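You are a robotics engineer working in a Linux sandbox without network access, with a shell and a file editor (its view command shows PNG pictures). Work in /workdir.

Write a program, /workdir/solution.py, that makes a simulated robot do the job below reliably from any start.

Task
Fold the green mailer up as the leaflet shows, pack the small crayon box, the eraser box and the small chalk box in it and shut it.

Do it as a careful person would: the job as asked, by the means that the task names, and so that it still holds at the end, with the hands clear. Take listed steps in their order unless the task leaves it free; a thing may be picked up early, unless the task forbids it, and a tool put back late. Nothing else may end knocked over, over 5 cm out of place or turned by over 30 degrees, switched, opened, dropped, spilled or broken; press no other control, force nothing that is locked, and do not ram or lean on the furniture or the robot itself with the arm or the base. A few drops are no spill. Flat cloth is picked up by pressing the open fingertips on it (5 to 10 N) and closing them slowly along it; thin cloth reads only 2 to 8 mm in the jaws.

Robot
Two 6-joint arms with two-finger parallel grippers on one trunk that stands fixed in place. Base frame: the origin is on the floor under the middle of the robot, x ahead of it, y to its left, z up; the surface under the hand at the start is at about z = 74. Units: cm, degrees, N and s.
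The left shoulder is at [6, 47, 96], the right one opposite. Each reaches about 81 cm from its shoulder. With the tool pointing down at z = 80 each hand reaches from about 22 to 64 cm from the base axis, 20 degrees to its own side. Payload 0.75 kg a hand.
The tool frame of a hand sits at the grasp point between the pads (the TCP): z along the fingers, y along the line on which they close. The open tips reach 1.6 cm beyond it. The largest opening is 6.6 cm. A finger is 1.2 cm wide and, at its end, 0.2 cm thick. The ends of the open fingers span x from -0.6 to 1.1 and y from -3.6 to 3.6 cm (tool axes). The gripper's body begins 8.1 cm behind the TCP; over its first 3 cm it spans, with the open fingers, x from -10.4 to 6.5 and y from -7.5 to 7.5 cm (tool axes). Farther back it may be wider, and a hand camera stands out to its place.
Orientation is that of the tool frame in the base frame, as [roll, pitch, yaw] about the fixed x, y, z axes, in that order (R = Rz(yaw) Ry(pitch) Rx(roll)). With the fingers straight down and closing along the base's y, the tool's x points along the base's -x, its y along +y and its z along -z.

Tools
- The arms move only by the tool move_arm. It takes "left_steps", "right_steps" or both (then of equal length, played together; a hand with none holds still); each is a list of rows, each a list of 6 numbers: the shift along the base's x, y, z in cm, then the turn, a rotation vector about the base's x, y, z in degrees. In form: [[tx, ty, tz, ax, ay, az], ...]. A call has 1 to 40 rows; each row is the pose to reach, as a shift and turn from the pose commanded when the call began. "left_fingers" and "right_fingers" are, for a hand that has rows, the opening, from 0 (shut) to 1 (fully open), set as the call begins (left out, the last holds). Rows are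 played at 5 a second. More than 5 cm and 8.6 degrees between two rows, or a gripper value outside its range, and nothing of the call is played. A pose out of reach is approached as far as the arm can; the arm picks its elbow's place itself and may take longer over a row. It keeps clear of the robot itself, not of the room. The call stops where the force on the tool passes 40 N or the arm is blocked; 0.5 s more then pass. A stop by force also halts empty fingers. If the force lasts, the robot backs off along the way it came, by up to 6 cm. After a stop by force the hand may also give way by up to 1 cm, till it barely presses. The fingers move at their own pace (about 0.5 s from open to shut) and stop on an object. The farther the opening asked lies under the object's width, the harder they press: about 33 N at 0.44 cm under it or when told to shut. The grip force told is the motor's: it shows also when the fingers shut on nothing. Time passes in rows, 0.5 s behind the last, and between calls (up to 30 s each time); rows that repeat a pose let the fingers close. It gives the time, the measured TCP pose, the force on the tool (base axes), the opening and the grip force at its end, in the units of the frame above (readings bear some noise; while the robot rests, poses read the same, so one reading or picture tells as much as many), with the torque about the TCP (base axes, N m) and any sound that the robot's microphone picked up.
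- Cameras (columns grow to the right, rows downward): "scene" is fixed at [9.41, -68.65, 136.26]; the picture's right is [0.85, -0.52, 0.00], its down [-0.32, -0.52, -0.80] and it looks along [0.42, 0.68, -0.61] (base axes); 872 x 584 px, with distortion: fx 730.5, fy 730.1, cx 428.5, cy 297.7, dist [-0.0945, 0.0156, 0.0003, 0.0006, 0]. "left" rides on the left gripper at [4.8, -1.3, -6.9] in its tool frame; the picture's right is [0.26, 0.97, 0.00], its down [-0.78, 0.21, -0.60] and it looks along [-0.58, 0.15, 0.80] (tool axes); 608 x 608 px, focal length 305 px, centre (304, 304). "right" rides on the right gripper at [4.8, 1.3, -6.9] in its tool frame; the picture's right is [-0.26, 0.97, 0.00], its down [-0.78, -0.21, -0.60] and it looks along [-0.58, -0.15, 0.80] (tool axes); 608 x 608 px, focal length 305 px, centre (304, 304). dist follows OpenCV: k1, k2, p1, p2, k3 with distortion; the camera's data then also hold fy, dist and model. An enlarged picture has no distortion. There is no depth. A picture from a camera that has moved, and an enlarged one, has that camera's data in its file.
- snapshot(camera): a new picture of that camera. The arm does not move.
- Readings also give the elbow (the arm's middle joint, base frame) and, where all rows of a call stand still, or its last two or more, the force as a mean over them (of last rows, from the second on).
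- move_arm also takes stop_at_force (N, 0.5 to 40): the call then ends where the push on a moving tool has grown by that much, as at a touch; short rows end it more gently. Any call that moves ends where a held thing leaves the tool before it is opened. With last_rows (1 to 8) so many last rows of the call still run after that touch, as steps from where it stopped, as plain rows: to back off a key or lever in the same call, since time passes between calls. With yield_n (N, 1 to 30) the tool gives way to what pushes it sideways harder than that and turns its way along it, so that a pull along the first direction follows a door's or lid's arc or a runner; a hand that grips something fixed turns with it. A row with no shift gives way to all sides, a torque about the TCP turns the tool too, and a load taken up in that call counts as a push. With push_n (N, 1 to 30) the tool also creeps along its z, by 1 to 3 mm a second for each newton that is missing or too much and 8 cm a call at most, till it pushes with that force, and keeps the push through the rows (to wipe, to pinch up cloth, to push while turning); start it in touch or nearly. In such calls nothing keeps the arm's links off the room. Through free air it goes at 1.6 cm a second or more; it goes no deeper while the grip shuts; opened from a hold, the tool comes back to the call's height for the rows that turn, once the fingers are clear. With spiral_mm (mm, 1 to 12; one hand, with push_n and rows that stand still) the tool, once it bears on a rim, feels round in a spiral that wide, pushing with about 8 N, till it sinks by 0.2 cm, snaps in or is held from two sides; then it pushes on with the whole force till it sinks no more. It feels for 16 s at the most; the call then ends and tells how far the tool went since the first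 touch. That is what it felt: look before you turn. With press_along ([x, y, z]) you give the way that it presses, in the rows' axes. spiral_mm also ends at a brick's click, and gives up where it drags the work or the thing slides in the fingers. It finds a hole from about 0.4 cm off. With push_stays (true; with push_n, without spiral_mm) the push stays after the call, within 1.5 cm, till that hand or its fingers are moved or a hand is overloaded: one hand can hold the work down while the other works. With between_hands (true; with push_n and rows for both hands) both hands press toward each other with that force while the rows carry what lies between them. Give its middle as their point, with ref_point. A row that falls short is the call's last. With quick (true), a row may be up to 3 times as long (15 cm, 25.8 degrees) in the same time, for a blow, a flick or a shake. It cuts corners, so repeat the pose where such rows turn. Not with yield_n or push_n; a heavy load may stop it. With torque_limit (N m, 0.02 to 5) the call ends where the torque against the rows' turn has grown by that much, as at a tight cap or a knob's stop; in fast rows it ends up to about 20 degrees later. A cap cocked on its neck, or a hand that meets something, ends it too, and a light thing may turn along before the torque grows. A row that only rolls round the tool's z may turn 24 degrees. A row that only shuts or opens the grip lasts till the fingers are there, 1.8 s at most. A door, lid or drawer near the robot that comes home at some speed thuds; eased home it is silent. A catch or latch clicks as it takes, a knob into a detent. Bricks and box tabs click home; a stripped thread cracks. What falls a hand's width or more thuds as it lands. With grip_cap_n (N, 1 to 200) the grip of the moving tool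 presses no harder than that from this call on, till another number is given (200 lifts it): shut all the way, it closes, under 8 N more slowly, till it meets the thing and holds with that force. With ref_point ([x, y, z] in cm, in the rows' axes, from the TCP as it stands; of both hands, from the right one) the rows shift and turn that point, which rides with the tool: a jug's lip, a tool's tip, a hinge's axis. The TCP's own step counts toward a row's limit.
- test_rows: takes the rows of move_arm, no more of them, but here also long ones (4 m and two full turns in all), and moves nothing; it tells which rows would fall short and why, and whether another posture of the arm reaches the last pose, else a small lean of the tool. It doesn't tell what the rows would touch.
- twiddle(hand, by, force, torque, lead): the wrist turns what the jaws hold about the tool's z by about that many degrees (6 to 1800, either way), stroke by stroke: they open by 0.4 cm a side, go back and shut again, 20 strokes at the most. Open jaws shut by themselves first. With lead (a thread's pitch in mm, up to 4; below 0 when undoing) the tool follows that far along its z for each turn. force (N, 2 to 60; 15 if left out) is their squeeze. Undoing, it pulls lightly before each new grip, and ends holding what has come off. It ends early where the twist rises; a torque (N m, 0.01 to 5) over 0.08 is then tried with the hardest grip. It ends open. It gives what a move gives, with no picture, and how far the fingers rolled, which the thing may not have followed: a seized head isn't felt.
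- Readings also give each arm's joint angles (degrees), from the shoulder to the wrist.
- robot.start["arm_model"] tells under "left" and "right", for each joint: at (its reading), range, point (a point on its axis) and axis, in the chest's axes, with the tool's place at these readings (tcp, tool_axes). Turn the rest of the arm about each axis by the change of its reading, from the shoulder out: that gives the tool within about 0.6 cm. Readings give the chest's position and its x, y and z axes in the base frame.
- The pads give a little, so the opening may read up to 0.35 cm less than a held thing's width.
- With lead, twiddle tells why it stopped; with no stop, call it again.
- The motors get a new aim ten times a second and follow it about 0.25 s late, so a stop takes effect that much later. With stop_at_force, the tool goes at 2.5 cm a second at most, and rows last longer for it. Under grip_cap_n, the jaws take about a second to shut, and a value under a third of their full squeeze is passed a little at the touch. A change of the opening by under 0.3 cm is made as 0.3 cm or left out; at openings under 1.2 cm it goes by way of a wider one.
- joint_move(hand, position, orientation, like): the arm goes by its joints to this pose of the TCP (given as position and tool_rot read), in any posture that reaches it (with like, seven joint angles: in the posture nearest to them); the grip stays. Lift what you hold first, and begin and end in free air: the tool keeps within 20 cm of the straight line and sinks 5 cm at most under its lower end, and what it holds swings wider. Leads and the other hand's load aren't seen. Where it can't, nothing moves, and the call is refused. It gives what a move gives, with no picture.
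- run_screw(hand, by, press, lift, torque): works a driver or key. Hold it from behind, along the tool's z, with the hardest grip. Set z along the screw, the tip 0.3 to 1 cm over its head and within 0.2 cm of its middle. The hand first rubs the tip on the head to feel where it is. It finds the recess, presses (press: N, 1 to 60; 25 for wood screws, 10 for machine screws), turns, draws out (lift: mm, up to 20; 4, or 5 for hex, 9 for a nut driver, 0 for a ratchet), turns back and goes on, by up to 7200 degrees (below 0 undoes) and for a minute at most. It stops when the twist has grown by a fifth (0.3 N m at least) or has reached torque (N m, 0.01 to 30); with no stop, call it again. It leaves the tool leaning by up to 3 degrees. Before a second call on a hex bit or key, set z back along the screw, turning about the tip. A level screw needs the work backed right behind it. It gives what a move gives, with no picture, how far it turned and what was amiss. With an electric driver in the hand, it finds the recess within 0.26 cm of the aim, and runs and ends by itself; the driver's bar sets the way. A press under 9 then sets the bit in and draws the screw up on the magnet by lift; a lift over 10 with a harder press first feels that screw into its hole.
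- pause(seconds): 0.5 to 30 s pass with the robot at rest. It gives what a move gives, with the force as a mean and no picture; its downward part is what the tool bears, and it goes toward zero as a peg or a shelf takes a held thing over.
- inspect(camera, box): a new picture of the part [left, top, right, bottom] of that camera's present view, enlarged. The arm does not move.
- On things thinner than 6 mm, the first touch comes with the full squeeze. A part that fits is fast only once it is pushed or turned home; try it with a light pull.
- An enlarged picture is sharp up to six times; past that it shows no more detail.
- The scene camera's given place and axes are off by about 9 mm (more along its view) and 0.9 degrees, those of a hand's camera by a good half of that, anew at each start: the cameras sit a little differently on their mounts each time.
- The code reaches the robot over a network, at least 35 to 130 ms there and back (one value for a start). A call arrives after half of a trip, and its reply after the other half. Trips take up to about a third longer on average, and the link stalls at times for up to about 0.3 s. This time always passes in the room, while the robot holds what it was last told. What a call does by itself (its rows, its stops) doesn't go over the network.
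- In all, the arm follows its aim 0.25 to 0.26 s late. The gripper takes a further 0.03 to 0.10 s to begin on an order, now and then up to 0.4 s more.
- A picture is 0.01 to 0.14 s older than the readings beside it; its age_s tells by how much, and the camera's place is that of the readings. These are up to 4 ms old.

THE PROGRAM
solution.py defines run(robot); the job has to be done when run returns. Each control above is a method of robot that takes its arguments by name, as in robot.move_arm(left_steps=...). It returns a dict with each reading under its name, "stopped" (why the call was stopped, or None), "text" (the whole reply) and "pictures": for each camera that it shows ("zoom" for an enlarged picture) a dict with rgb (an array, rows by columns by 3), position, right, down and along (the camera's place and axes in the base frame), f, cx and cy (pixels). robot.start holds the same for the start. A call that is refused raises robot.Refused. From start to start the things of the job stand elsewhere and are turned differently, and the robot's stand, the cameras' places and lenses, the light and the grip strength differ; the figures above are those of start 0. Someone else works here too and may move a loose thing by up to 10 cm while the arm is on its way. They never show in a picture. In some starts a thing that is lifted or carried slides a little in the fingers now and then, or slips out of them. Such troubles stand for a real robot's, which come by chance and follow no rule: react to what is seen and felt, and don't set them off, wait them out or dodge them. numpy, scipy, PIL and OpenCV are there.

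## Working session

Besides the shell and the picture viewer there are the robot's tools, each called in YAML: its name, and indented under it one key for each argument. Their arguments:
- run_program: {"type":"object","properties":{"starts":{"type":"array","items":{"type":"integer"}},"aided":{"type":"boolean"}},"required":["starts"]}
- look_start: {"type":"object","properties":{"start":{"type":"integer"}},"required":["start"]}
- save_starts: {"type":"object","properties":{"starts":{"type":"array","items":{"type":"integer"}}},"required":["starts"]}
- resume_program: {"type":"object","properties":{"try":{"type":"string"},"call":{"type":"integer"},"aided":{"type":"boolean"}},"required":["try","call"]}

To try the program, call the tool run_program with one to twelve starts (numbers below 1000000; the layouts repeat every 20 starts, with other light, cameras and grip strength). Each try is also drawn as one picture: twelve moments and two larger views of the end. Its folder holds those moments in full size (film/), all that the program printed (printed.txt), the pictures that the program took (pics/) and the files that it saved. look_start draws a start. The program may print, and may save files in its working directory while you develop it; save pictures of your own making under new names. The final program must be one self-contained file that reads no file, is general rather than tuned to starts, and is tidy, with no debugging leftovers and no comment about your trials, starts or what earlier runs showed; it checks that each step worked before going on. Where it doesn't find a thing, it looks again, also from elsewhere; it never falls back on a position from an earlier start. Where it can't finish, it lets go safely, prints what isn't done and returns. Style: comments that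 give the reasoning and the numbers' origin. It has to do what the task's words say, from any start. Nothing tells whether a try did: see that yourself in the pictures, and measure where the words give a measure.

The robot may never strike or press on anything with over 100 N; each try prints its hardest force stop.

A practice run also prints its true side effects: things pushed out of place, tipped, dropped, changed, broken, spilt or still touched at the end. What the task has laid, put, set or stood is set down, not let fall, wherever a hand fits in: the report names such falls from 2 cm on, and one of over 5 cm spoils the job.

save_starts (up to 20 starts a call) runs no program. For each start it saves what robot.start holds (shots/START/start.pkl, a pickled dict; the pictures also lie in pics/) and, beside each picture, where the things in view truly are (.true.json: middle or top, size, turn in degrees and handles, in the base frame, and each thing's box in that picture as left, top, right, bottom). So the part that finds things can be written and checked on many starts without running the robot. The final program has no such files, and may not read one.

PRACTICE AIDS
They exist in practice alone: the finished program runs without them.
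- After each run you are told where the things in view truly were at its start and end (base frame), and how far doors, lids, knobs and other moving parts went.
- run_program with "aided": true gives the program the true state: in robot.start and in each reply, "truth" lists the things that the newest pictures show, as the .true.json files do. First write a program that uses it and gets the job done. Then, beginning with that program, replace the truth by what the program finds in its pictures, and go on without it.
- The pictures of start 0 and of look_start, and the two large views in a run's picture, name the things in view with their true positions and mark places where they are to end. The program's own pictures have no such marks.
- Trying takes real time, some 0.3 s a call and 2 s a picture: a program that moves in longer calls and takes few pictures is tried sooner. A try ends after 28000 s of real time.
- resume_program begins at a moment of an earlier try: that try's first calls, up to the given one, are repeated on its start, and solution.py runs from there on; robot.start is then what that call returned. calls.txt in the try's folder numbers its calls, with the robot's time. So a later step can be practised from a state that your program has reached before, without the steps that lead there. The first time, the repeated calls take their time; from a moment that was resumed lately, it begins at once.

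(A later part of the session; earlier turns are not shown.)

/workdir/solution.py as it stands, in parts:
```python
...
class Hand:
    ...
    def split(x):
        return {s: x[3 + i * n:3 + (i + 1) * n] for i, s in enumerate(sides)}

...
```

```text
truly, at the end (base frame, cm): green mailer right wall top middle [37.1, -19.3, 79.9], turned to 93.4 degrees (shut 90.0, open 0.0); green mailer left wall top middle [31.6, -2.1, 79.9], turned to 93.7 degrees (shut 90.0, open 0.0); green mailer right outer wall middle [37.2, -19.6, 77.1], turned to 89.5 degrees (shut 90.0, open 0.0); green mailer left outer wall middle [31.5, -1.8, 77.1], turned to 89.5 degrees (shut 90.0, open 0.0); green mailer right inner wall middle [37.0, -19.0, 77.1], turned to 85.9 degrees (shut 90.0, open 0.0); green mailer right lid wing middle [36.9, -18.3, 77.6], turned to 95.6 degrees (shut 90.0, open 0.0); green mailer left inner wall middle [31.7, -2.5, 77.1], turned to 85.6 degrees (shut 90.0, open 0.0); green mailer left lid wing middle [32.0, -3.0, 77.6], turned to 93.0 degrees (shut 90.0, open 0.0); green mailer lid middle [34.4, -10.7, 79.7], turned to 91.4 degrees (shut 90.0, open 0.0); supply tray middle [43.1, 21.5, 74.5], turned -83.0 degrees; green mailer back wall middle [39.2, -9.2, 77.1], turned to 91.2 degrees (shut 90.0, open 0.0); green mailer front wall middle [29.4, -12.3, 77.0], turned to 89.2 degrees (shut 90.0, open 0.0); day cup middle [46.0, -57.4, 75.5], turned -90.0 degrees; day cup middle [53.0, -55.3, 75.5], turned -90.0 degrees; timer battery middle [61.0, -56.7, 76.9], turned -90.0 degrees; day cup middle [53.0, -62.5, 75.5], turned -90.0 degrees
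truly, parts that move: green mailer front wall turns from 90 (shut) to 0 (open) degrees: 0 at the start, 0 to 142.4 on the way, 89.2 at the end; green mailer left front ear turns from 90 (shut) to 0 (open) degrees: -0 at the start, -12.4 to 151.8 on the way, 89.4 at the end; green mailer left outer wall turns from 90 (shut) to 0 (open) degrees: -0 at the start, -0 to 90.5 on the way, 89.5 at the end; green mailer left wall top turns from 90 (shut) to 0 (open) degrees: -0 at the start, -0 to 99.5 on the way, 93.7 at the end; green mailer back wall turns from 90 (shut) to 0 (open) degrees: -0 at the start, -0 to 139 on the way, 91.2 at the end; green mailer left back ear turns from 90 (shut) to 0 (open) degrees: 0 at the start, -6.6 to 134.2 on the way, 89.5 at the end; green mailer right front ear turns from 90 (shut) to 0 (open) degrees: -0 at the start, -12.4 to 145.5 on the way, 89.4 at the end; green mailer left inner wall turns from 90 (shut) to 0 (open) degrees: -0 at the start, -0 to 110.2 on the way, 85.6 at the end
Trouble at 'pack the eraser box': the eraser box is not where it was
Trouble at 'pack the eraser box': the eraser box had to be slid away from its neighbour
The mailer is folded, packed and shut.

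start 99: the program ran to its end; ended at 1074 s after 535 calls; force stops 0; side effects: none; picture: runs/089_start99/film.png
truly, at the start (base frame, cm): green mailer middle [39.3, -16.8, 74.1], turned 45.0 degrees; small crayon box middle [35.0, 14.8, 75.2], turned 126.0 degrees; green mailer inside top [39.0, -16.6, 74.3], turned 45.0 degrees; eraser box middle [42.2, 19.5, 75.2], turned 126.0 degrees; small chalk box middle [48.9, 23.9, 75.2], turned 126.0 degrees; green mailer back wall middle [33.6, -11.1, 74.1], turned to -0.0 degrees (shut 90.0, open 0.0); green mailer left back ear middle [25.8, -19.2, 74.1], turned to 0.0 degrees (shut 90.0, open 0.0); green mailer lid middle [28.0, -5.6, 74.1], turned to -0.0 degrees (shut 90.0, open 0.0); green mailer left lid wing middle [20.7, -12.8, 74.1], turned to 0.0 degrees (shut 90.0, open 0.0); green mailer left outer wall middle [30.6, -25.5, 74.1], turned to -0.0 degrees (shut 90.0, open 0.0); green mailer right back ear middle [41.7, -3.3, 74.1], turned to 0.0 degrees (shut 90.0, open 0.0); green mailer left wall top middle [28.3, -27.8, 74.1], turned to -0.0 degrees (shut 90.0, open 0.0); green mailer front wall middle [45.0, -22.5, 74.1], turned to 0.0 degrees (shut 90.0, open 0.0); green mailer right lid wing middle [35.3, 1.8, 74.1], turned to 0.0 degrees (shut 90.0, open 0.0); green mailer right outer wall middle [48.0, -8.2, 74.1], turned to -0.0 degrees (shut 90.0, open 0.0); green mailer tuck flap middle [22.7, -0.2, 74.1], turned to -0.0 degrees (shut 90.0, open 0.0)
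truly, at the end (base frame, cm): green mailer right wall top middle [36.6, -19.8, 79.9], turned to 93.5 degrees (shut 90.0, open 0.0); green mailer left wall top middle [31.3, -2.5, 79.9], turned to 93.9 degrees (shut 90.0, open 0.0); green mailer right outer wall middle [36.7, -20.1, 77.1], turned to 89.5 degrees (shut 90.0, open 0.0); green mailer left outer wall middle [31.2, -2.2, 77.1], turned to 89.5 degrees (shut 90.0, open 0.0); green mailer right inner wall middle [36.4, -19.4, 77.1], turned to 85.7 degrees (shut 90.0, open 0.0); green mailer right lid wing middle [36.4, -18.7, 77.6], turned to 95.9 degrees (shut 90.0, open 0.0); green mailer left inner wall middle [31.5, -2.9, 77.1], turned to 85.4 degrees (shut 90.0, open 0.0); green mailer left lid wing middle [31.7, -3.4, 77.6], turned to 94.0 degrees (shut 90.0, open 0.0); supply tray middle [42.2, 19.5, 74.5], turned 123.0 degrees; green mailer lid middle [34.0, -11.1, 79.7], turned to 91.4 degrees (shut 90.0, open 0.0); green mailer back wall middle [38.8, -9.7, 77.1], turned to 91.2 degrees (shut 90.0, open 0.0); green mailer tuck flap middle [29.3, -12.5, 76.9], turned to 88.1 degrees (shut 90.0, open 0.0); green mailer front wall middle [29.0, -12.6, 77.0], turned to 89.2 degrees (shut 90.0, open 0.0); day cup middle [46.0, -57.4, 75.5], turned -90.0 degrees; day cup middle [53.0, -55.3, 75.5], turned -90.0 degrees; timer battery middle [61.0, -56.7, 76.9], turned -90.0 degrees
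truly, parts that move: green mailer back wall turns from 90 (shut) to 0 (open) degrees: -0 at the start, -0.1 to 139.3 on the way, 91.2 at the end; green mailer left back ear turns from 90 (shut) to 0 (open) degrees: 0 at the start, -1.2 to 134.6 on the way, 89.5 at the end; green mailer lid turns from 90 (shut) to 0 (open) degrees: -0 at the start, -6.6 to 91.4 on the way, 91.4 at the end; green mailer left lid wing turns from 90 (shut) to 0 (open) degrees: 0 at the start, -17.3 to 161.1 on the way, 94 at the end; green mailer left outer wall turns from 90 (shut) to 0 (open) degrees: -0 at the start, -0 to 90.5 on the way, 89.5 at the end; green mailer right back ear turns from 90 (shut) to 0 (open) degrees: 0 at the start, -20.9 to 134.7 on the way, 89.4 at the end; green mailer left wall top turns from 90 (shut) to 0 (open) degrees: -0 at the start, -0 to 99.5 on the way, 93.9 at the end; green mailer front wall turns from 90 (shut) to 0 (open) degrees: 0 at the start, 0 to 143.4 on the way, 89.2 at the end
The mailer is folded, packed and shut.

start 100: the program ran to its end; ended at 1038 s after 530 calls; force stops 0; side effects: none; picture: runs/089_start100/film.png
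truly, at the start (base frame, cm): green mailer middle [36.0, -18.8, 74.1], turned -99.0 degrees; small crayon box middle [46.8, 13.6, 75.2], turned -129.0 degrees; green mailer inside top [36.4, -18.8, 74.3], turned -99.0 degrees; eraser box middle [40.4, 19.3, 75.2], turned -129.0 degrees; small chalk box middle [34.4, 24.6, 75.2], turned -129.0 degrees; supply tray middle [40.4, 19.3, 74.5], turned -132.0 degrees; green mailer front wall middle [28.0, -17.5, 74.1], turned to 0.0 degrees (shut 90.0, open 0.0); green mailer left inner wall middle [38.8, -0.4, 74.1], turned to -0.0 degrees (shut 90.0, open 0.0); green mailer left front ear middle [29.9, -6.5, 74.1], turned to -0.0 degrees (shut 90.0, open 0.0); green mailer left outer wall middle [37.8, -6.7, 74.1], turned to -0.0 degrees (shut 90.0, open 0.0); green mailer left wall top middle [38.3, -3.5, 74.1], turned to -0.0 degrees (shut 90.0, open 0.0); green mailer back wall middle [43.9, -20.0, 74.1], turned to -0.0 degrees (shut 90.0, open 0.0); green mailer left back ear middle [45.5, -8.9, 74.1], turned to 0.0 degrees (shut 90.0, open 0.0); green mailer right front ear middle [26.4, -28.7, 74.1], turned to -0.0 degrees (shut 90.0, open 0.0); green mailer right outer wall middle [34.1, -30.9, 74.1], turned to -0.0 degrees (shut 90.0, open 0.0); green mailer right back ear middle [42.1, -31.1, 74.1], turned to 0.0 degrees (shut 90.0, open 0.0)
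truly, at the end (base frame, cm): green mailer right wall top middle [35.5, -18.9, 79.9], turned to 93.5 degrees (shut 90.0, open 0.0); green mailer left wall top middle [30.3, -1.6, 79.9], turned to 93.8 degrees (shut 90.0, open 0.0); green mailer right outer wall middle [35.6, -19.2, 77.1], turned to 89.5 degrees (shut 90.0, open 0.0); green mailer left outer wall middle [30.2, -1.3, 77.1], turned to 89.5 degrees (shut 90.0, open 0.0); green mailer right inner wall middle [35.4, -18.6, 77.1], turned to 85.8 degrees (shut 90.0, open 0.0); green mailer right lid wing middle [35.3, -18.0, 77.6], turned to 92.3 degrees (shut 90.0, open 0.0); green mailer left inner wall middle [30.4, -2.0, 77.1], turned to 85.5 degrees (shut 90.0, open 0.0); green mailer left lid wing middle [30.7, -2.5, 77.6], turned to 93.3 degrees (shut 90.0, open 0.0); supply tray middle [40.4, 19.3, 74.5], turned -132.0 degrees; green mailer lid middle [32.9, -10.3, 79.7], turned to 91.5 degrees (shut 90.0, open 0.0); green mailer back wall middle [37.8, -8.8, 77.1], turned to 91.2 degrees (shut 90.0, open 0.0); green mailer front wall middle [27.9, -11.8, 77.0], turned to 89.3 degrees (shut 90.0, open 0.0); day cup middle [46.0, -57.4, 75.5], turned -90.0 degrees; day cup middle [53.0, -55.3, 75.5], turned -90.0 degrees; timer battery middle [61.0, -56.7, 76.9], turned -90.0 degrees; day cup middle [53.0, -62.5, 75.5], turned -90.0 degrees
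truly, parts that move: green mailer front wall turns from 90 (shut) to 0 (open) degrees: 0 at the start, 0 to 142.9 on the way, 89.3 at the end; green mailer left inner wall turns from 90 (shut) to 0 (open) degrees: -0 at the start, -0 to 110.6 on the way, 85.5 at the end; green mailer left front ear turns from 90 (shut) to 0 (open) degrees: -0 at the start, -13.5 to 150.3 on the way, 89.4 at the end; green mailer left outer wall turns from 90 (shut) to 0 (open) degrees: -0 at the start, -0.1 to 90.5 on the way, 89.5 at the end; green mailer left wall top turns from 90 (shut) to 0 (open) degrees: -0 at the start, -0 to 99.5 on the way, 93.8 at the end; green mailer back wall turns from 90 (shut) to 0 (open) degrees: -0 at the start, -0.1 to 138.7 on the way, 91.2 at the end; green mailer left back ear turns from 90 (shut) to 0 (open) degrees: 0 at the start, -1.1 to 134.8 on the way, 89.5 at the end; green mailer right front ear turns from 90 (shut) to 0 (open) degrees: -0 at the start, -13.5 to 151.2 on the way, 89.4 at the end
The mailer is folded, packed and shut.

start 111: the program ran to its end; ended at 1058 s after 535 calls; force stops 0; side effects: none; picture: runs/089_start111/film.png
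truly, at the start (base frame, cm): green mailer middle [37.8, -23.2, 74.1], turned -115.0 degrees; small crayon box middle [33.3, 10.4, 75.2], turned 107.0 degrees; green mailer inside top [38.2, -23.4, 74.3], turned -115.0 degrees; eraser box middle [41.7, 12.5, 75.2], turned 107.0 degrees; small chalk box middle [49.4, 14.5, 75.2], turned 107.0 degrees; green mailer front wall middle [30.5, -19.9, 74.1], turned to 0.0 degrees (shut 90.0, open 0.0); green mailer left outer wall middle [42.9, -12.1, 74.1], turned to -0.0 degrees (shut 90.0, open 0.0); green mailer back wall middle [45.1, -26.6, 74.1], turned to -0.0 degrees (shut 90.0, open 0.0); green mailer left front ear middle [35.3, -9.7, 74.1], turned to -0.0 degrees (shut 90.0, open 0.0); supply tray middle [41.7, 12.5, 74.5], turned 104.0 degrees; green mailer left wall top middle [44.3, -9.2, 74.1], turned to -0.0 degrees (shut 90.0, open 0.0); green mailer left back ear middle [49.7, -16.3, 74.1], turned to 0.0 degrees (shut 90.0, open 0.0); green mailer right outer wall middle [32.7, -34.4, 74.1], turned to -0.0 degrees (shut 90.0, open 0.0); green mailer right front ear middle [25.9, -30.1, 74.1], turned to -0.0 degrees (shut 90.0, open 0.0); green mailer left inner wall middle [45.6, -6.3, 74.1], turned to -0.0 degrees (shut 90.0, open 0.0); green mailer right back ear middle [40.3, -36.7, 74.1], turned to 0.0 degrees (shut 90.0, open 0.0)
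truly, at the end (base frame, cm): green mailer right wall top middle [35.9, -19.3, 79.9], turned to 93.7 degrees (shut 90.0, open 0.0); green mailer left wall top middle [30.7, -2.0, 79.9], turned to 93.8 degrees (shut 90.0, open 0.0); green mailer right outer wall middle [36.0, -19.6, 77.1], turned to 89.5 degrees (shut 90.0, open 0.0); green mailer left outer wall middle [30.6, -1.7, 77.1], turned to 89.5 degrees (shut 90.0, open 0.0); green mailer right inner wall middle [35.8, -18.9, 77.1], turned to 85.6 degrees (shut 90.0, open 0.0); green mailer right lid wing middle [35.8, -18.4, 77.6], turned to 91.7 degrees (shut 90.0, open 0.0); green mailer left inner wall middle [30.9, -2.3, 77.1], turned to 85.4 degrees (shut 90.0, open 0.0); green mailer left lid wing middle [31.1, -2.8, 77.6], turned to 92.5 degrees (shut 90.0, open 0.0); supply tray middle [41.7, 12.5, 74.5], turned 104.0 degrees; green mailer lid middle [33.4, -10.6, 79.7], turned to 91.5 degrees (shut 90.0, open 0.0); green mailer back wall middle [38.2, -9.2, 77.1], turned to 90.9 degrees (shut 90.0, open 0.0); green mailer tuck flap middle [28.7, -12.0, 77.0], turned to 88.0 degrees (shut 90.0, open 0.0); green mailer front wall middle [28.4, -12.1, 77.0], turned to 89.5 degrees (shut 90.0, open 0.0); day cup middle [46.0, -62.4, 75.5], turned -90.0 degrees; day cup middle [53.0, -60.3, 75.5], turned -90.0 degrees; timer battery middle [61.0, -61.7, 76.9], turned -90.0 degrees
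truly, parts that move: green mailer front wall turns from 90 (shut) to 0 (open) degrees: 0 at the start, 0 to 142.1 on the way, 89.5 at the end; green mailer left outer wall turns from 90 (shut) to 0 (open) degrees: -0 at the start, -0 to 90.5 on the way, 89.5 at the end; green mailer back wall turns from 90 (shut) to 0 (open) degrees: -0 at the start, -0.1 to 139.3 on the way, 90.9 at the end; green mailer left front ear turns from 90 (shut) to 0 (open) degrees: -0 at the start, -11.9 to 153.4 on the way, 89.4 at the end; green mailer left wall top turns from 90 (shut) to 0 (open) degrees: -0 at the start, -0.2 to 99.5 on the way, 93.8 at the end; green mailer left back ear turns from 90 (shut) to 0 (open) degrees: 0 at the start, -1.1 to 132.9 on the way, 89.4 at the end; green mailer right outer wall turns from 90 (shut) to 0 (open) degrees: -0 at the start, -0 to 90.5 on the way, 89.5 at the end; green mailer right front ear turns from 90 (shut) to 0 (open) degrees: -0 at the start, -11.9 to 154.2 on the way, 89.4 at the end
The mailer is folded, packed and shut.

start 118: the program ran to its end; ended at 983 s after 491 calls; force stops 0; side effects: none; picture: runs/089_start118/film.png
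truly, at the start (base frame, cm): green mailer middle [36.2, -26.5, 74.1], turned -58.0 degrees; small crayon box middle [44.1, 9.0, 75.2], turned -94.0 degrees; green mailer inside top [36.5, -26.3, 74.3], turned -58.0 degrees; eraser box middle [35.6, 10.0, 75.2], turned -94.0 degrees; small chalk box middle [27.6, 11.0, 75.2], turned -94.0 degrees; green mailer right back ear middle [48.9, -31.8, 74.1], turned to 0.0 degrees (shut 90.0, open 0.0); green mailer right outer wall middle [42.7, -36.9, 74.1], turned to -0.0 degrees (shut 90.0, open 0.0); green mailer right wall top middle [44.5, -39.6, 74.1], turned to -0.0 degrees (shut 90.0, open 0.0); green mailer right inner wall middle [46.1, -42.3, 74.1], turned to -0.0 degrees (shut 90.0, open 0.0); green mailer back wall middle [43.0, -22.2, 74.1], turned to -0.0 degrees (shut 90.0, open 0.0); green mailer right front ear middle [35.5, -40.3, 74.1], turned to -0.0 degrees (shut 90.0, open 0.0); green mailer right lid wing middle [55.2, -26.7, 74.1], turned to 0.0 degrees (shut 90.0, open 0.0); green mailer front wall middle [29.4, -30.8, 74.1], turned to 0.0 degrees (shut 90.0, open 0.0); green mailer lid middle [49.6, -18.0, 74.1], turned to -0.0 degrees (shut 90.0, open 0.0); supply tray middle [35.6, 10.0, 74.5], turned -97.0 degrees; green mailer left back ear middle [36.8, -12.8, 74.1], turned to 0.0 degrees (shut 90.0, open 0.0)
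truly, at the end (base frame, cm): green mailer right wall top middle [36.9, -19.4, 79.9], turned to 93.6 degrees (shut 90.0, open 0.0); green mailer left wall top middle [31.3, -2.2, 79.9], turned to 93.8 degrees (shut 90.0, open 0.0); supply tray middle [35.6, 10.0, 74.5], turned -97.0 degrees; green mailer right outer wall middle [37.0, -19.7, 77.1], turned to 89.5 degrees (shut 90.0, open 0.0); green mailer right inner wall middle [36.8, -19.0, 77.1], turned to 85.7 degrees (shut 90.0, open 0.0); green mailer right lid wing middle [36.7, -18.4, 77.6], turned to 95.5 degrees (shut 90.0, open 0.0); green mailer left outer wall middle [31.2, -1.9, 77.1], turned to 89.5 degrees (shut 90.0, open 0.0); green mailer left inner wall middle [31.4, -2.6, 77.1], turned to 85.5 degrees (shut 90.0, open 0.0); green mailer left lid wing middle [31.7, -3.1, 77.6], turned to 92.9 degrees (shut 90.0, open 0.0); green mailer lid middle [34.2, -10.8, 79.7], turned to 91.5 degrees (shut 90.0, open 0.0); green mailer back wall middle [39.0, -9.2, 77.1], turned to 91.0 degrees (shut 90.0, open 0.0); green mailer front wall middle [29.2, -12.4, 77.0], turned to 89.4 degrees (shut 90.0, open 0.0); mailer leaflet middle [76.7, -21.5, 87.3], turned -105.0 degrees; day cup middle [53.0, -65.3, 75.5], turned -90.0 degrees; day cup middle [46.0, -67.4, 75.5], turned -90.0 degrees; timer battery middle [61.0, -66.7, 76.9], turned -90.0 degrees
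truly, parts that move: green mailer right back ear turns from 90 (shut) to 0 (open) degrees: 0 at the start, -21.6 to 133 on the way, 89.4 at the end; green mailer right outer wall turns from 90 (shut) to 0 (open) degrees: -0 at the start, -0 to 90.5 on the way, 89.5 at the end; green mailer right wall top turns from 90 (shut) to 0 (open) degrees: -0 at the start, -0 to 97.1 on the way, 93.6 at the end; green mailer right inner wall turns from 90 (shut) to 0 (open) degrees: -0 at the start, -0 to 105.4 on the way, 85.7 at the end; green mailer back wall turns from 90 (shut) to 0 (open) degrees: -0 at the start, -0 to 139.1 on the way, 91 at the end; green mailer right front ear turns from 90 (shut) to 0 (open) degrees: -0 at the start, -13.8 to 150.8 on the way, 89.4 at the end; green mailer right lid wing turns from 90 (shut) to 0 (open) degrees: 0 at the start, 0 to 163.3 on the way, 95.5 at the end; green mailer front wall turns from 90 (shut) to 0 (open) degrees: 0 at the start, 0 to 143 on the way, 89.4 at the end
The mailer is folded, packed and shut.

start 123: the program ran to its end; ended at 1088 s after 557 calls; force stops 0; side effects: none; picture: runs/089_start123/film.png
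truly, at the start (base frame, cm): green mailer middle [37.0, -20.0, 74.1], turned -102.0 degrees; small crayon box middle [51.8, 23.3, 75.2], turned -27.0 degrees; green mailer inside top [37.3, -20.1, 74.3], turned -102.0 degrees; eraser box middle [47.4, 15.9, 75.2], turned -27.0 degrees; small chalk box middle [43.4, 9.0, 75.2], turned -27.0 degrees; green mailer back wall middle [44.9, -21.6, 74.1], turned to -0.0 degrees (shut 90.0, open 0.0); green mailer front wall middle [29.1, -18.4, 74.1], turned to 0.0 degrees (shut 90.0, open 0.0); green mailer left outer wall middle [39.4, -8.0, 74.1], turned to -0.0 degrees (shut 90.0, open 0.0); green mailer left back ear middle [46.9, -10.6, 74.1], turned to 0.0 degrees (shut 90.0, open 0.0); green mailer left front ear middle [31.5, -7.4, 74.1], turned to -0.0 degrees (shut 90.0, open 0.0); green mailer left wall top middle [40.0, -4.9, 74.1], turned to -0.0 degrees (shut 90.0, open 0.0); green mailer right outer wall middle [34.5, -32.0, 74.1], turned to -0.0 degrees (shut 90.0, open 0.0); green mailer right back ear middle [42.5, -32.6, 74.1], turned to 0.0 degrees (shut 90.0, open 0.0); green mailer right front ear middle [27.0, -29.5, 74.1], turned to -0.0 degrees (shut 90.0, open 0.0); green mailer lid middle [52.6, -23.2, 74.1], turned to -0.0 degrees (shut 90.0, open 0.0); green mailer left inner wall middle [40.7, -1.8, 74.1], turned to -0.0 degrees (shut 90.0, open 0.0)
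truly, at the end (base frame, cm): green mailer right wall top middle [36.6, -18.9, 79.9], turned to 93.5 degrees (shut 90.0, open 0.0); green mailer left wall top middle [31.1, -1.7, 79.9], turned to 93.8 degrees (shut 90.0, open 0.0); green mailer right outer wall middle [36.7, -19.3, 77.1], turned to 89.5 degrees (shut 90.0, open 0.0); green mailer left outer wall middle [31.0, -1.4, 77.1], turned to 89.5 degrees (shut 90.0, open 0.0); green mailer right inner wall middle [36.5, -18.6, 77.1], turned to 85.8 degrees (shut 90.0, open 0.0); green mailer left inner wall middle [31.2, -2.1, 77.1], turned to 85.5 degrees (shut 90.0, open 0.0); green mailer right lid wing middle [36.4, -17.9, 77.6], turned to 95.6 degrees (shut 90.0, open 0.0); green mailer left lid wing middle [31.6, -2.9, 77.7], turned to 101.6 degrees (shut 90.0, open 0.0); green mailer lid middle [33.9, -10.3, 79.7], turned to 91.5 degrees (shut 90.0, open 0.0); green mailer back wall middle [38.7, -8.8, 77.1], turned to 91.1 degrees (shut 90.0, open 0.0); green mailer front wall middle [28.9, -11.9, 77.0], turned to 89.3 degrees (shut 90.0, open 0.0); supply tray middle [47.4, 15.9, 74.5], turned -30.0 degrees; day cup middle [51.0, -62.4, 75.5], turned -90.0 degrees; mailer leaflet middle [76.8, -23.3, 87.3], turned -95.0 degrees; day cup middle [58.0, -60.3, 75.5], turned -90.0 degrees; timer battery middle [66.0, -61.7, 76.9], turned -90.0 degrees
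truly, parts that move: green mailer back wall turns from 90 (shut) to 0 (open) degrees: -0 at the start, -0.1 to 139 on the way, 91.1 at the end; green mailer front wall turns from 90 (shut) to 0 (open) degrees: 0 at the start, 0 to 143.2 on the way, 89.3 at the end; green mailer left outer wall turns from 90 (shut) to 0 (open) degrees: -0 at the start, -0.5 to 90.5 on the way, 89.5 at the end; green mailer left back ear turns from 90 (shut) to 0 (open) degrees: 0 at the start, -1.1 to 138.6 on the way, 89.4 at the end; green mailer left front ear turns from 90 (shut) to 0 (open) degrees: -0 at the start, -14.1 to 152.8 on the way, 89.4 at the end; green mailer left wall top turns from 90 (shut) to 0 (open) degrees: -0 at the start, -0 to 99.3 on the way, 93.8 at the end; green mailer right outer wall turns from 90 (shut) to 0 (open) degrees: -0 at the start, -0 to 90.4 on the way, 89.5 at the end; green mailer right back ear turns from 90 (shut) to 0 (open) degrees: 0 at the start, -21.4 to 136.4 on the way, 89.4 at the end
The mailer is folded, packed and shut.

start 130: the program ran to its end; ended at 1064 s after 514 calls; force stops 0; side effects: none; picture: runs/089_start130/film.png
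truly, at the start (base frame, cm): green mailer middle [29.8, -20.5, 74.1], turned -75.0 degrees; small crayon box middle [41.5, 9.4, 75.2], turned -133.0 degrees; green mailer inside top [30.2, -20.4, 74.3], turned -75.0 degrees; eraser box middle [35.6, 15.6, 75.2], turned -133.0 degrees; small chalk box middle [30.1, 21.4, 75.2], turned -133.0 degrees; supply tray middle [35.6, 15.6, 74.5], turned -136.0 degrees; green mailer left inner wall middle [25.2, -2.5, 74.1], turned to -0.0 degrees (shut 90.0, open 0.0); green mailer back wall middle [37.7, -18.5, 74.1], turned to -0.0 degrees (shut 90.0, open 0.0); green mailer left wall top middle [26.0, -5.5, 74.1], turned to -0.0 degrees (shut 90.0, open 0.0); green mailer left outer wall middle [26.8, -8.7, 74.1], turned to -0.0 degrees (shut 90.0, open 0.0); green mailer left back ear middle [34.7, -7.7, 74.1], turned to 0.0 degrees (shut 90.0, open 0.0); green mailer front wall middle [22.1, -22.5, 74.1], turned to 0.0 degrees (shut 90.0, open 0.0); green mailer left lid wing middle [42.7, -6.5, 74.1], turned to 0.0 degrees (shut 90.0, open 0.0); green mailer left front ear middle [19.4, -11.6, 74.1], turned to -0.0 degrees (shut 90.0, open 0.0); green mailer lid middle [45.3, -16.5, 74.1], turned to -0.0 degrees (shut 90.0, open 0.0); green mailer right back ear middle [40.3, -29.4, 74.1], turned to 0.0 degrees (shut 90.0, open 0.0)
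truly, at the end (base frame, cm): green mailer right wall top middle [36.4, -18.8, 79.9], turned to 93.5 degrees (shut 90.0, open 0.0); green mailer left wall top middle [30.2, -1.9, 79.9], turned to 93.8 degrees (shut 90.0, open 0.0); green mailer right outer wall middle [36.5, -19.2, 77.1], turned to 89.5 degrees (shut 90.0, open 0.0); green mailer left outer wall middle [30.0, -1.6, 77.1], turned to 89.5 degrees (shut 90.0, open 0.0); green mailer right lid wing middle [36.2, -18.0, 77.6], turned to 89.6 degrees (shut 90.0, open 0.0); green mailer right inner wall middle [36.3, -18.5, 77.1], turned to 85.8 degrees (shut 90.0, open 0.0); green mailer left inner wall middle [30.3, -2.3, 77.1], turned to 85.4 degrees (shut 90.0, open 0.0); green mailer left lid wing middle [30.7, -3.0, 77.6], turned to 98.8 degrees (shut 90.0, open 0.0); supply tray middle [35.7, 15.7, 74.5], turned -136.0 degrees; green mailer lid middle [33.3, -10.4, 79.7], turned to 91.5 degrees (shut 90.0, open 0.0); green mailer tuck flap middle [28.7, -12.1, 76.9], turned to 88.1 degrees (shut 90.0, open 0.0); green mailer front wall middle [28.4, -12.2, 77.0], turned to 89.2 degrees (shut 90.0, open 0.0); green mailer back wall middle [38.1, -8.6, 77.1], turned to 91.2 degrees (shut 90.0, open 0.0); mailer leaflet middle [70.0, -27.2, 87.3], turned -98.0 degrees; day cup middle [48.0, -60.3, 75.5], turned -90.0 degrees; day cup middle [41.0, -62.4, 75.5], turned -90.0 degrees
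truly, parts that move: green mailer left inner wall turns from 90 (shut) to 0 (open) degrees: -0 at the start, -0.1 to 109.3 on the way, 85.4 at the end; green mailer back wall turns from 90 (shut) to 0 (open) degrees: -0 at the start, -0.1 to 139.3 on the way, 91.2 at the end; green mailer left wall top turns from 90 (shut) to 0 (open) degrees: -0 at the start, -0 to 99.5 on the way, 93.8 at the end; green mailer left outer wall turns from 90 (shut) to 0 (open) degrees: -0 at the start, -0 to 90.5 on the way, 89.5 at the end; green mailer left back ear turns from 90 (shut) to 0 (open) degrees: 0 at the start, -1.1 to 134.8 on the way, 89.5 at the end; green mailer front wall turns from 90 (shut) to 0 (open) degrees: 0 at the start, 0 to 140.7 on the way, 89.2 at the end; green mailer left lid wing turns from 90 (shut) to 0 (open) degrees: 0 at the start, 0 to 166 on the way, 98.8 at the end; green mailer left front ear turns from 90 (shut) to 0 (open) degrees: -0 at the start, -8.8 to 148.5 on the way, 89.4 at the end
The mailer is folded, packed and shut.
```

```bash
cd /workdir && cmp solution.py old/solution_088.py && echo "solution unchanged" && cat > dev/inside.py <<'E'
import sys,glob,cv2,numpy as np
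run=sys.argv[1]; ims=[]
def count(f):
    h=cv2.cvtColor(cv2.imread(f),cv2.COLOR_BGR2HSV); H,S,V=[h[...,k].astype(int) for k in range(3)]
    y=((H>15)&(H<32)&(S>150)&(V>70)).sum(); b=((H>92)&(H<110)&(S>90)&(V>50)).sum(); g=((H>55)&(H<85)&(S>70)).mean()
    return min(y,b)*(g>0.2)
for d in sorted(glob.glob(f'/workdir/runs/{run}_start*'),key=lambda d:int(d.split('start')[1])):
    key=lambda f:int(f.split('/')[-1].split('_')[0])
    L=sorted(glob.glob(d+'/pics/*_left.png'),key=key); R=sorted(glob.glob(d+'/pics/*_right.png'),key=key)
    pair=[cv2.resize(cv2.imread(f),(230,230),interpolation=cv2.INTER_AREA) for f in (max(L[-20:],key=count),R[-1])]
    i=np.hstack(pair); cv2.putText(i,d.split('start')[1],(4,18),0,0.7,(0,255,255),2); ims.append(i)
while len(ims)%4: ims.append(np.zeros_like(ims[0]))
cv2.imwrite('/workdir/pics/inside_%s.png'%run,np.vstack([np.hstack(ims[k:k+4]) for k in range(0,len(ims),4)]))
E
python3 dev/inside.py 089 && ls -la pics/inside_089.png
```

```text
solution unchanged
-rw-r--r-- 1 agent agent 1796744 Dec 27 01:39 pics/inside_089.png
```

View /workdir/pics/inside_089.png

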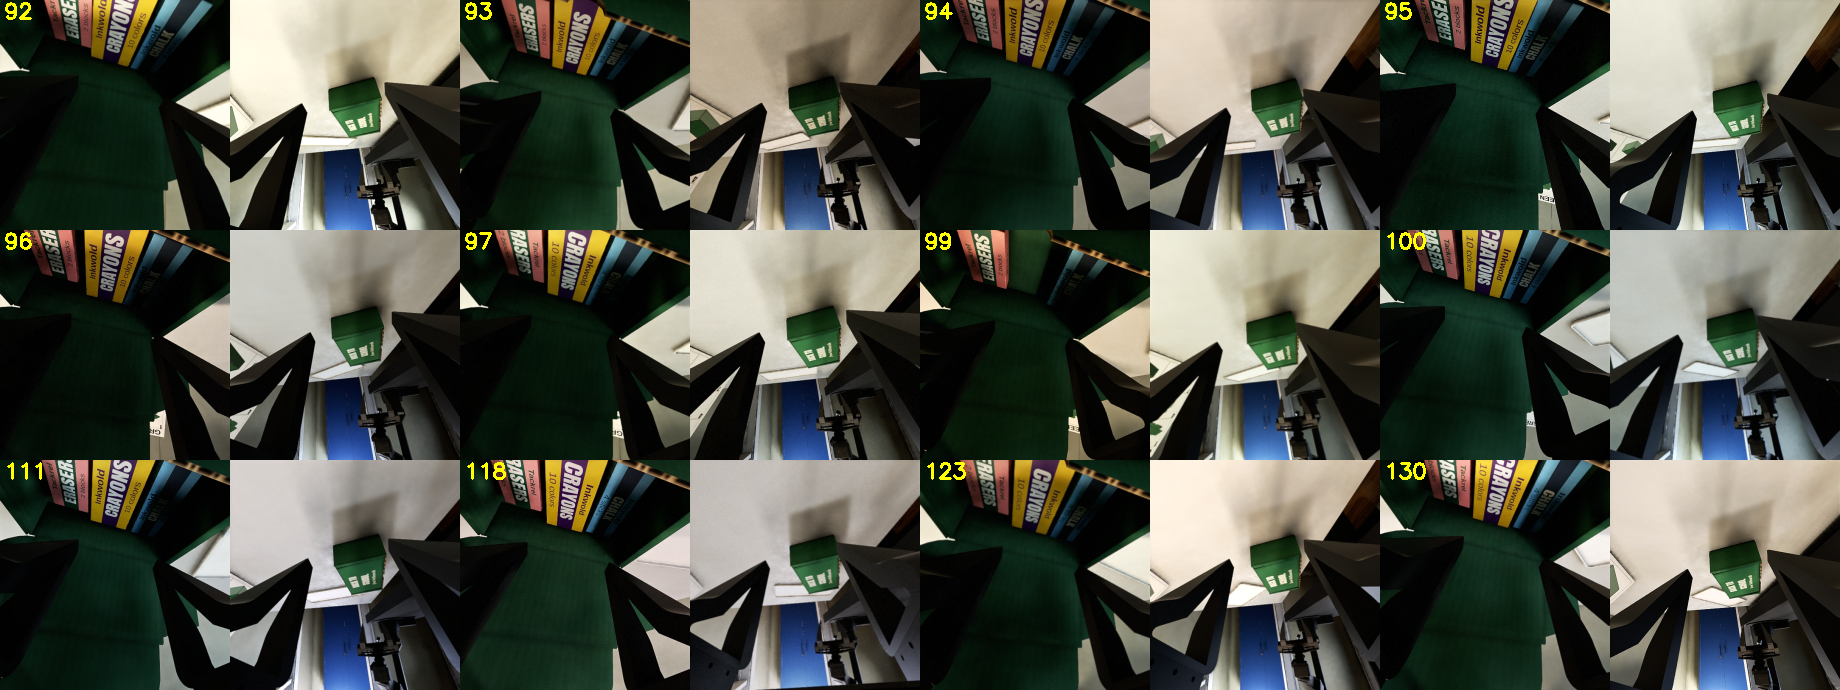

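```bash
cd /workdir && python3 dev/inside.py 088 && python3 - <<'E'
import glob,cv2,numpy as np
key=lambda f:int(f.split('/')[-1].split('_')[0])
L=sorted(glob.glob('runs/089_start99/pics/*_left.png'),key=key)[-16:]
ims=[]
for f in L:
    i=cv2.resize(cv2.imread(f),(200,200),interpolation=cv2.INTER_AREA); cv2.putText(i,str(key(f)),(4,18),0,0.6,(0,255,255),2); ims.append(i)
cv2.imwrite('pics/s99.png',np.vstack([np.hstack(ims[:8]),np.hstack(ims[8:])]))
E
```

```text
(no output)
```

View /workdir/pics/s99.png

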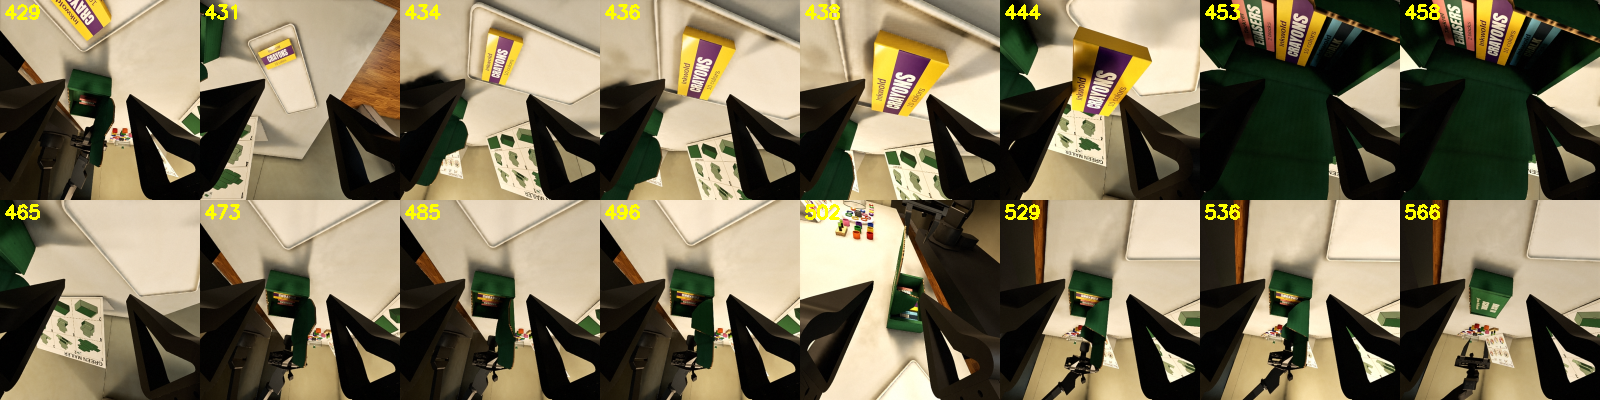

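View /workdir/pics/inside_088.png

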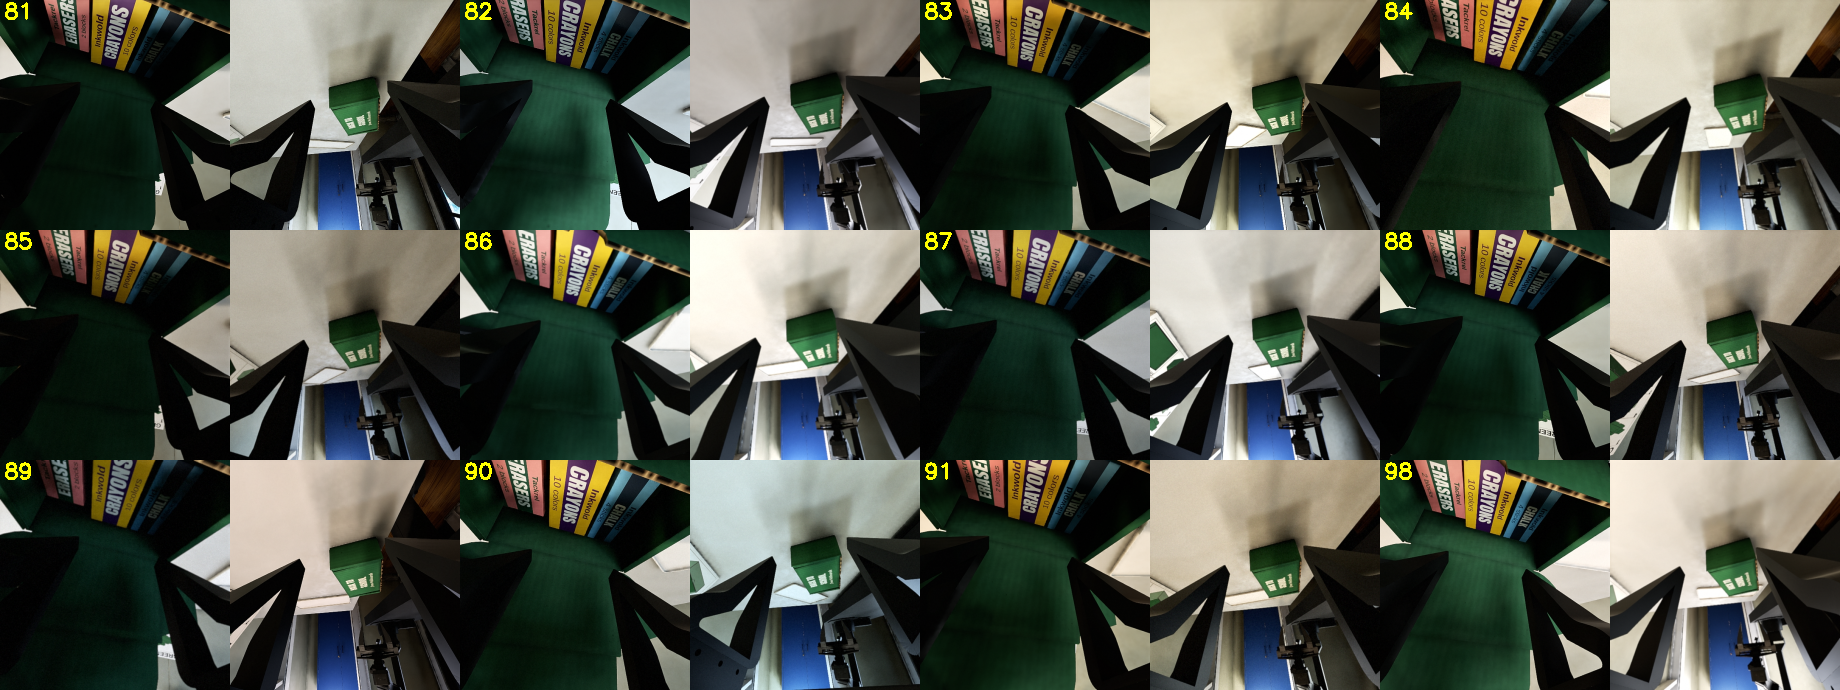

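```bash
cd /workdir && for d in runs/078_* runs/086_* runs/07[0-6]_*; do [ -f $d/printed.txt ] || continue; f=$(ls $d/log* 2>/dev/null | head -1); f=${f:-$d/printed.txt}; s=$(grep -a "LOOK fold_wing" $f | grep -aoE "'wing[LR]': \([-0-9]+, [-0-9]+\)" | grep -v "(-\?[0-9], -\?[0-9])" | tr -d "' " | tr '\n' ' '); [ -n "$s" ] && echo "$(basename $d) $s"; done | cut -c1-220; sed -n 1,185p src/c_vision.py | sed -n '60,182p'
```

```text
078_start50 wingL:(93,90) wingR:(93,93) 
086_start56 wingL:(98,92) wingR:(93,90) 
086_start58 wingL:(89,92) wingR:(95,95) 
086_start59 wingL:(89,94) wingR:(94,93) 
086_start65 wingL:(91,92) wingR:(88,91) 
086_start66 wingL:(98,94) wingR:(91,88) 
086_start68 wingL:(96,93) wingR:(90,92) 
074_start20 wingL:(84,86) wingL:(88,98) wingL:(95,102) wingR:(92,95) 
074_start22 wingL:(84,84) wingL:(96,96) wingR:(94,93) 
074_start24 wingL:(88,86) wingL:(97,95) wingR:(97,97) 
074_start25 wingL:(85,83) wingL:(99,97) wingR:(92,96) 
074_start26 wingL:(87,84) wingL:(96,97) wingR:(96,97) wingL:(91,97) wingL:(89,97) wingL:(91,103) wingL:(92,103) wingR:(16,96) wingL:(93,103) wingR:(101,97) 
074_start28 wingL:(85,85) wingL:(97,98) wingR:(93,89) 
074_start30 wingL:(80,84) wingL:(95,99) wingR:(94,98) 
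074_start34 wingL:(82,86) wingL:(96,99) wingR:(93,96) 
074_start35 wingL:(81,83) wingL:(16,85) wingL:(86,89) wingR:(94,98) 
074_start36 wingL:(79,83) wingL:(88,94) wingR:(94,97) 
074_start38 wingL:(87,86) wingL:(97,96) wingR:(94,95) 
074_start39 wingL:(85,86) wingL:(96,97) wingR:(93,95) 
075_start24 wingL:(95,93) wingR:(100,94) 
076_start34 wingL:(91,92) wingR:(92,95) 
    profile = sample(image, uv[:, None] + (offset[:, None] + e)[..., None] * normal[:, None])
    rise = np.maximum(np.diff(profile, axis=1), 0) ** 2 + 1e-6
    return offset + rise @ (e[1:] - 0.25) / rise.sum(1)


def contour(view, poses):
    """Points on the panels' edges as the view sees them: panel, place, pixel, outward normal in the
    picture, and how far along the ray just outside of the edge another panel lies (1 = at the edge)."""
    panel = EDGES[:, 0].astype(int)
    R = np.array([poses[n].R for n in NAMES])[panel]
    P = np.einsum("nij,nj->ni", R[:, :, :2], EDGES[:, 1:3]) + np.array([poses[n].p for n in NAMES])[panel]
    along = np.einsum("nij,nj->ni", R[:, :, :2], EDGES[:, 3:5])
    out = np.cross(along, P - view.pose.p)
    out *= (np.sign(np.sum(out * np.cross(along, R[:, :, 2]), 1)) / np.linalg.norm(out, axis=1))[:, None]
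    P = P + R[:, :, 2] * (CARD / 2 * np.sign(np.sum(out * R[:, :, 2], 1)))[:, None]
    seen = view.shows(P)
    panel, P, along, out = panel[seen], P[seen], along[seen], out[seen]
    uv = view.project(P)
    normal = (view.project(P + 0.01 * along) - uv)[:, ::-1] * [1, -1]
    outward = np.sign(np.sum(normal * (view.project(P + 0.01 * out) - uv), 1))
    normal *= (outward / (np.linalg.norm(normal, axis=1) + 1e-12))[:, None]
    hits = ray_hits(poses, view.pose.p, P + 0.3 * out - view.pose.p)
    hits[np.arange(len(P)), panel] = np.inf
    return panel, P, uv, normal, hits.min(1, initial=np.inf)


def overlap(views, pose, angles):
    """The sum of the views' votes inside the mailer's silhouette: a coarse but far-reaching measure of fit."""
    panels = [(pose @ p)(np.pad(PANELS[n]["outline"], ((0, 0), (0, 1)))) for n, p in folded(angles).items()]
    total = 0.0
    for view in views:
        mask = np.zeros(view.coarse.shape, np.uint8)
        for P in panels:
            d = view.depth(P) - 1
            if d.min() < 0:
                P = [c for p, q, a, b in zip(P, np.roll(P, -1, 0), d, np.roll(d, -1))
                     for c in [p] * int(a > 0) + [p + (q - p) * a / (a - b + 1e-9)] * int(a * b < 0)]
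            if len(P) > 2:
                uv = (view.project(np.array(P)) + 0.5) / SHRINK - 0.5
                cv2.fillPoly(mask, [np.round(uv * 16).astype(np.int32)], 1, shift=4)
        total += view.coarse[mask > 0].sum()
    return total


def seek_outline(view, uv, normal, reach):
    """Offsets along the normals to where green gives way to something lit that is not green.
    Dark things don't count: they may be a finger in front of the card."""
    step = 0.5 if reach < 8 else 1.0
    s = np.arange(-reach - 4, reach + 4.01, step)
    k = int(3 / step)
    line = uv[:, None] + s[None, :, None] * normal[:, None]
    green, bright = sample(view.green, line), sample(view.bright, line)
    card = np.cumsum(np.clip((green - 0.1) / 0.15, 0, 1), 1)
    behind = np.cumsum(np.clip((0.25 - green) / 0.15, 0, 1) * np.clip((bright - 45) / 25, 0, 1), 1)
    j = np.arange(k, len(s) - k - 1)
    score = np.minimum(card[:, j] - card[:, j - k], behind[:, j + k] - behind[:, j]) / k
    best = np.argmax(score - 0.3 * np.abs(s[j]) / reach, 1)
    found = score[np.arange(len(uv)), best] > 0.6
    return sharpest_rise(view.not_green, uv, normal, s[j][best] + step / 2), found


class Fit:
    """Draws the model onto the green outline in some views, by Gauss-Newton steps with a narrowing search.
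    Unknown are the mailer's pose, a correction of each camera and the named creases; the `doubt`s
    are their standard deviations beforehand (cm, degrees)."""

    def __init__(self, views, pose, angles, doubt, camera_doubt, crease_doubt=None, reaches=(24, 16, 10, 6, 4, 3)):
        self.views, self.pose, self.angles = views, pose, dict(angles)
        self.creases = list(crease_doubt or {})
        spread = np.r_[doubt, np.tile(np.repeat(camera_doubt, 3), len(views)), [crease_doubt[n] for n in self.creases]]
        prior = np.diag(1 / spread ** 2)
        x = np.zeros(len(spread))
        for reach in reaches:
            J, r, self.panel, self.against = self.measure(reach)
            scale = max(0.7, reach / 5)
            dx = np.zeros(len(x))
            for widen in (3, 2, 1, 1, 1):
                # Neighbouring edge points share their errors, so each counts as twice as noisy.
                w = 1 / (1 + ((r - J @ dx) / (scale * widen)) ** 2) / (2 * scale) ** 2
                information = (J * w[:, None]).T @ J + prior
                dx = np.linalg.solve(information, J.T @ (w * r) - prior @ x)
            x += dx
            self.apply(dx)
        self.covariance = np.linalg.inv(information)
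        self.panel = self.panel[np.abs(r - J @ dx) < 1.5]
        self.support = len(self.panel)
        self.agreement = self.support / (self.support + len(self.against) + 1)

    def measure(self, reach):
        """Derivatives, offsets and panels of the edge points found, and the panels of those that the picture denies."""
        poses = {n: self.pose @ p for n, p in folded(self.angles).items()}
        first_crease = 6 + 6 * len(self.views)
        rows, offsets, panels, against = [], [], [], []
        for k, view in enumerate(self.views):
            panel, P, uv, normal, behind = contour(view, poses)
            offset, found = seek_outline(view, uv, normal, reach)
            use = found & np.isinf(behind)
            wrong = (sample(view.vote, uv - 4 * normal) < 0) | (sample(view.vote, uv + 4 * normal) > 0)
            against.append(panel[wrong & ~found & np.isinf(behind)])
            panel, P, uv, normal = panel[use], P[use], uv[use], normal[use]
            G = np.stack([np.sum((view.project(P + 0.01 * e) - uv) * normal, 1) / 0.01 for e in np.eye(3)], 1)
            J = np.zeros((len(P), first_crease + len(self.creases)))
            J[:, :6] = np.c_[G, np.radians(np.cross(P - self.pose.p, G))]
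            J[:, 6 + 6 * k:12 + 6 * k] = -np.c_[G, np.radians(np.cross(P - view.pose.p, G))]
            for i, name in enumerate(self.creases):
                swing = np.cross(poses[name].R @ PANELS[name]["axis"], P - poses[name](PANELS[name]["pivot"]))
                J[:, first_crease + i] = CARRIED[panel, NAMES.index(name)] * np.radians(np.sum(swing * G, 1))
            rows.append(J)
            offsets.append(offset[use])
            panels.append(panel)
        return np.vstack(rows), np.concatenate(offsets), np.concatenate(panels), np.concatenate(against)

    def apply(self, dx):
        def moved(pose, d):
            return Pose(pose.p + d[:3], rot(d[3:6]) @ pose.R)

        self.pose = moved(self.pose, dx)
        for k, view in enumerate(self.views):
            view.pose = moved(view.pose, dx[6 + 6 * k:])
        for name, d in zip(self.creases, dx[6 + 6 * len(self.views):]):
            self.angles[name] = self.angles.get(name, 0.0) + d
```

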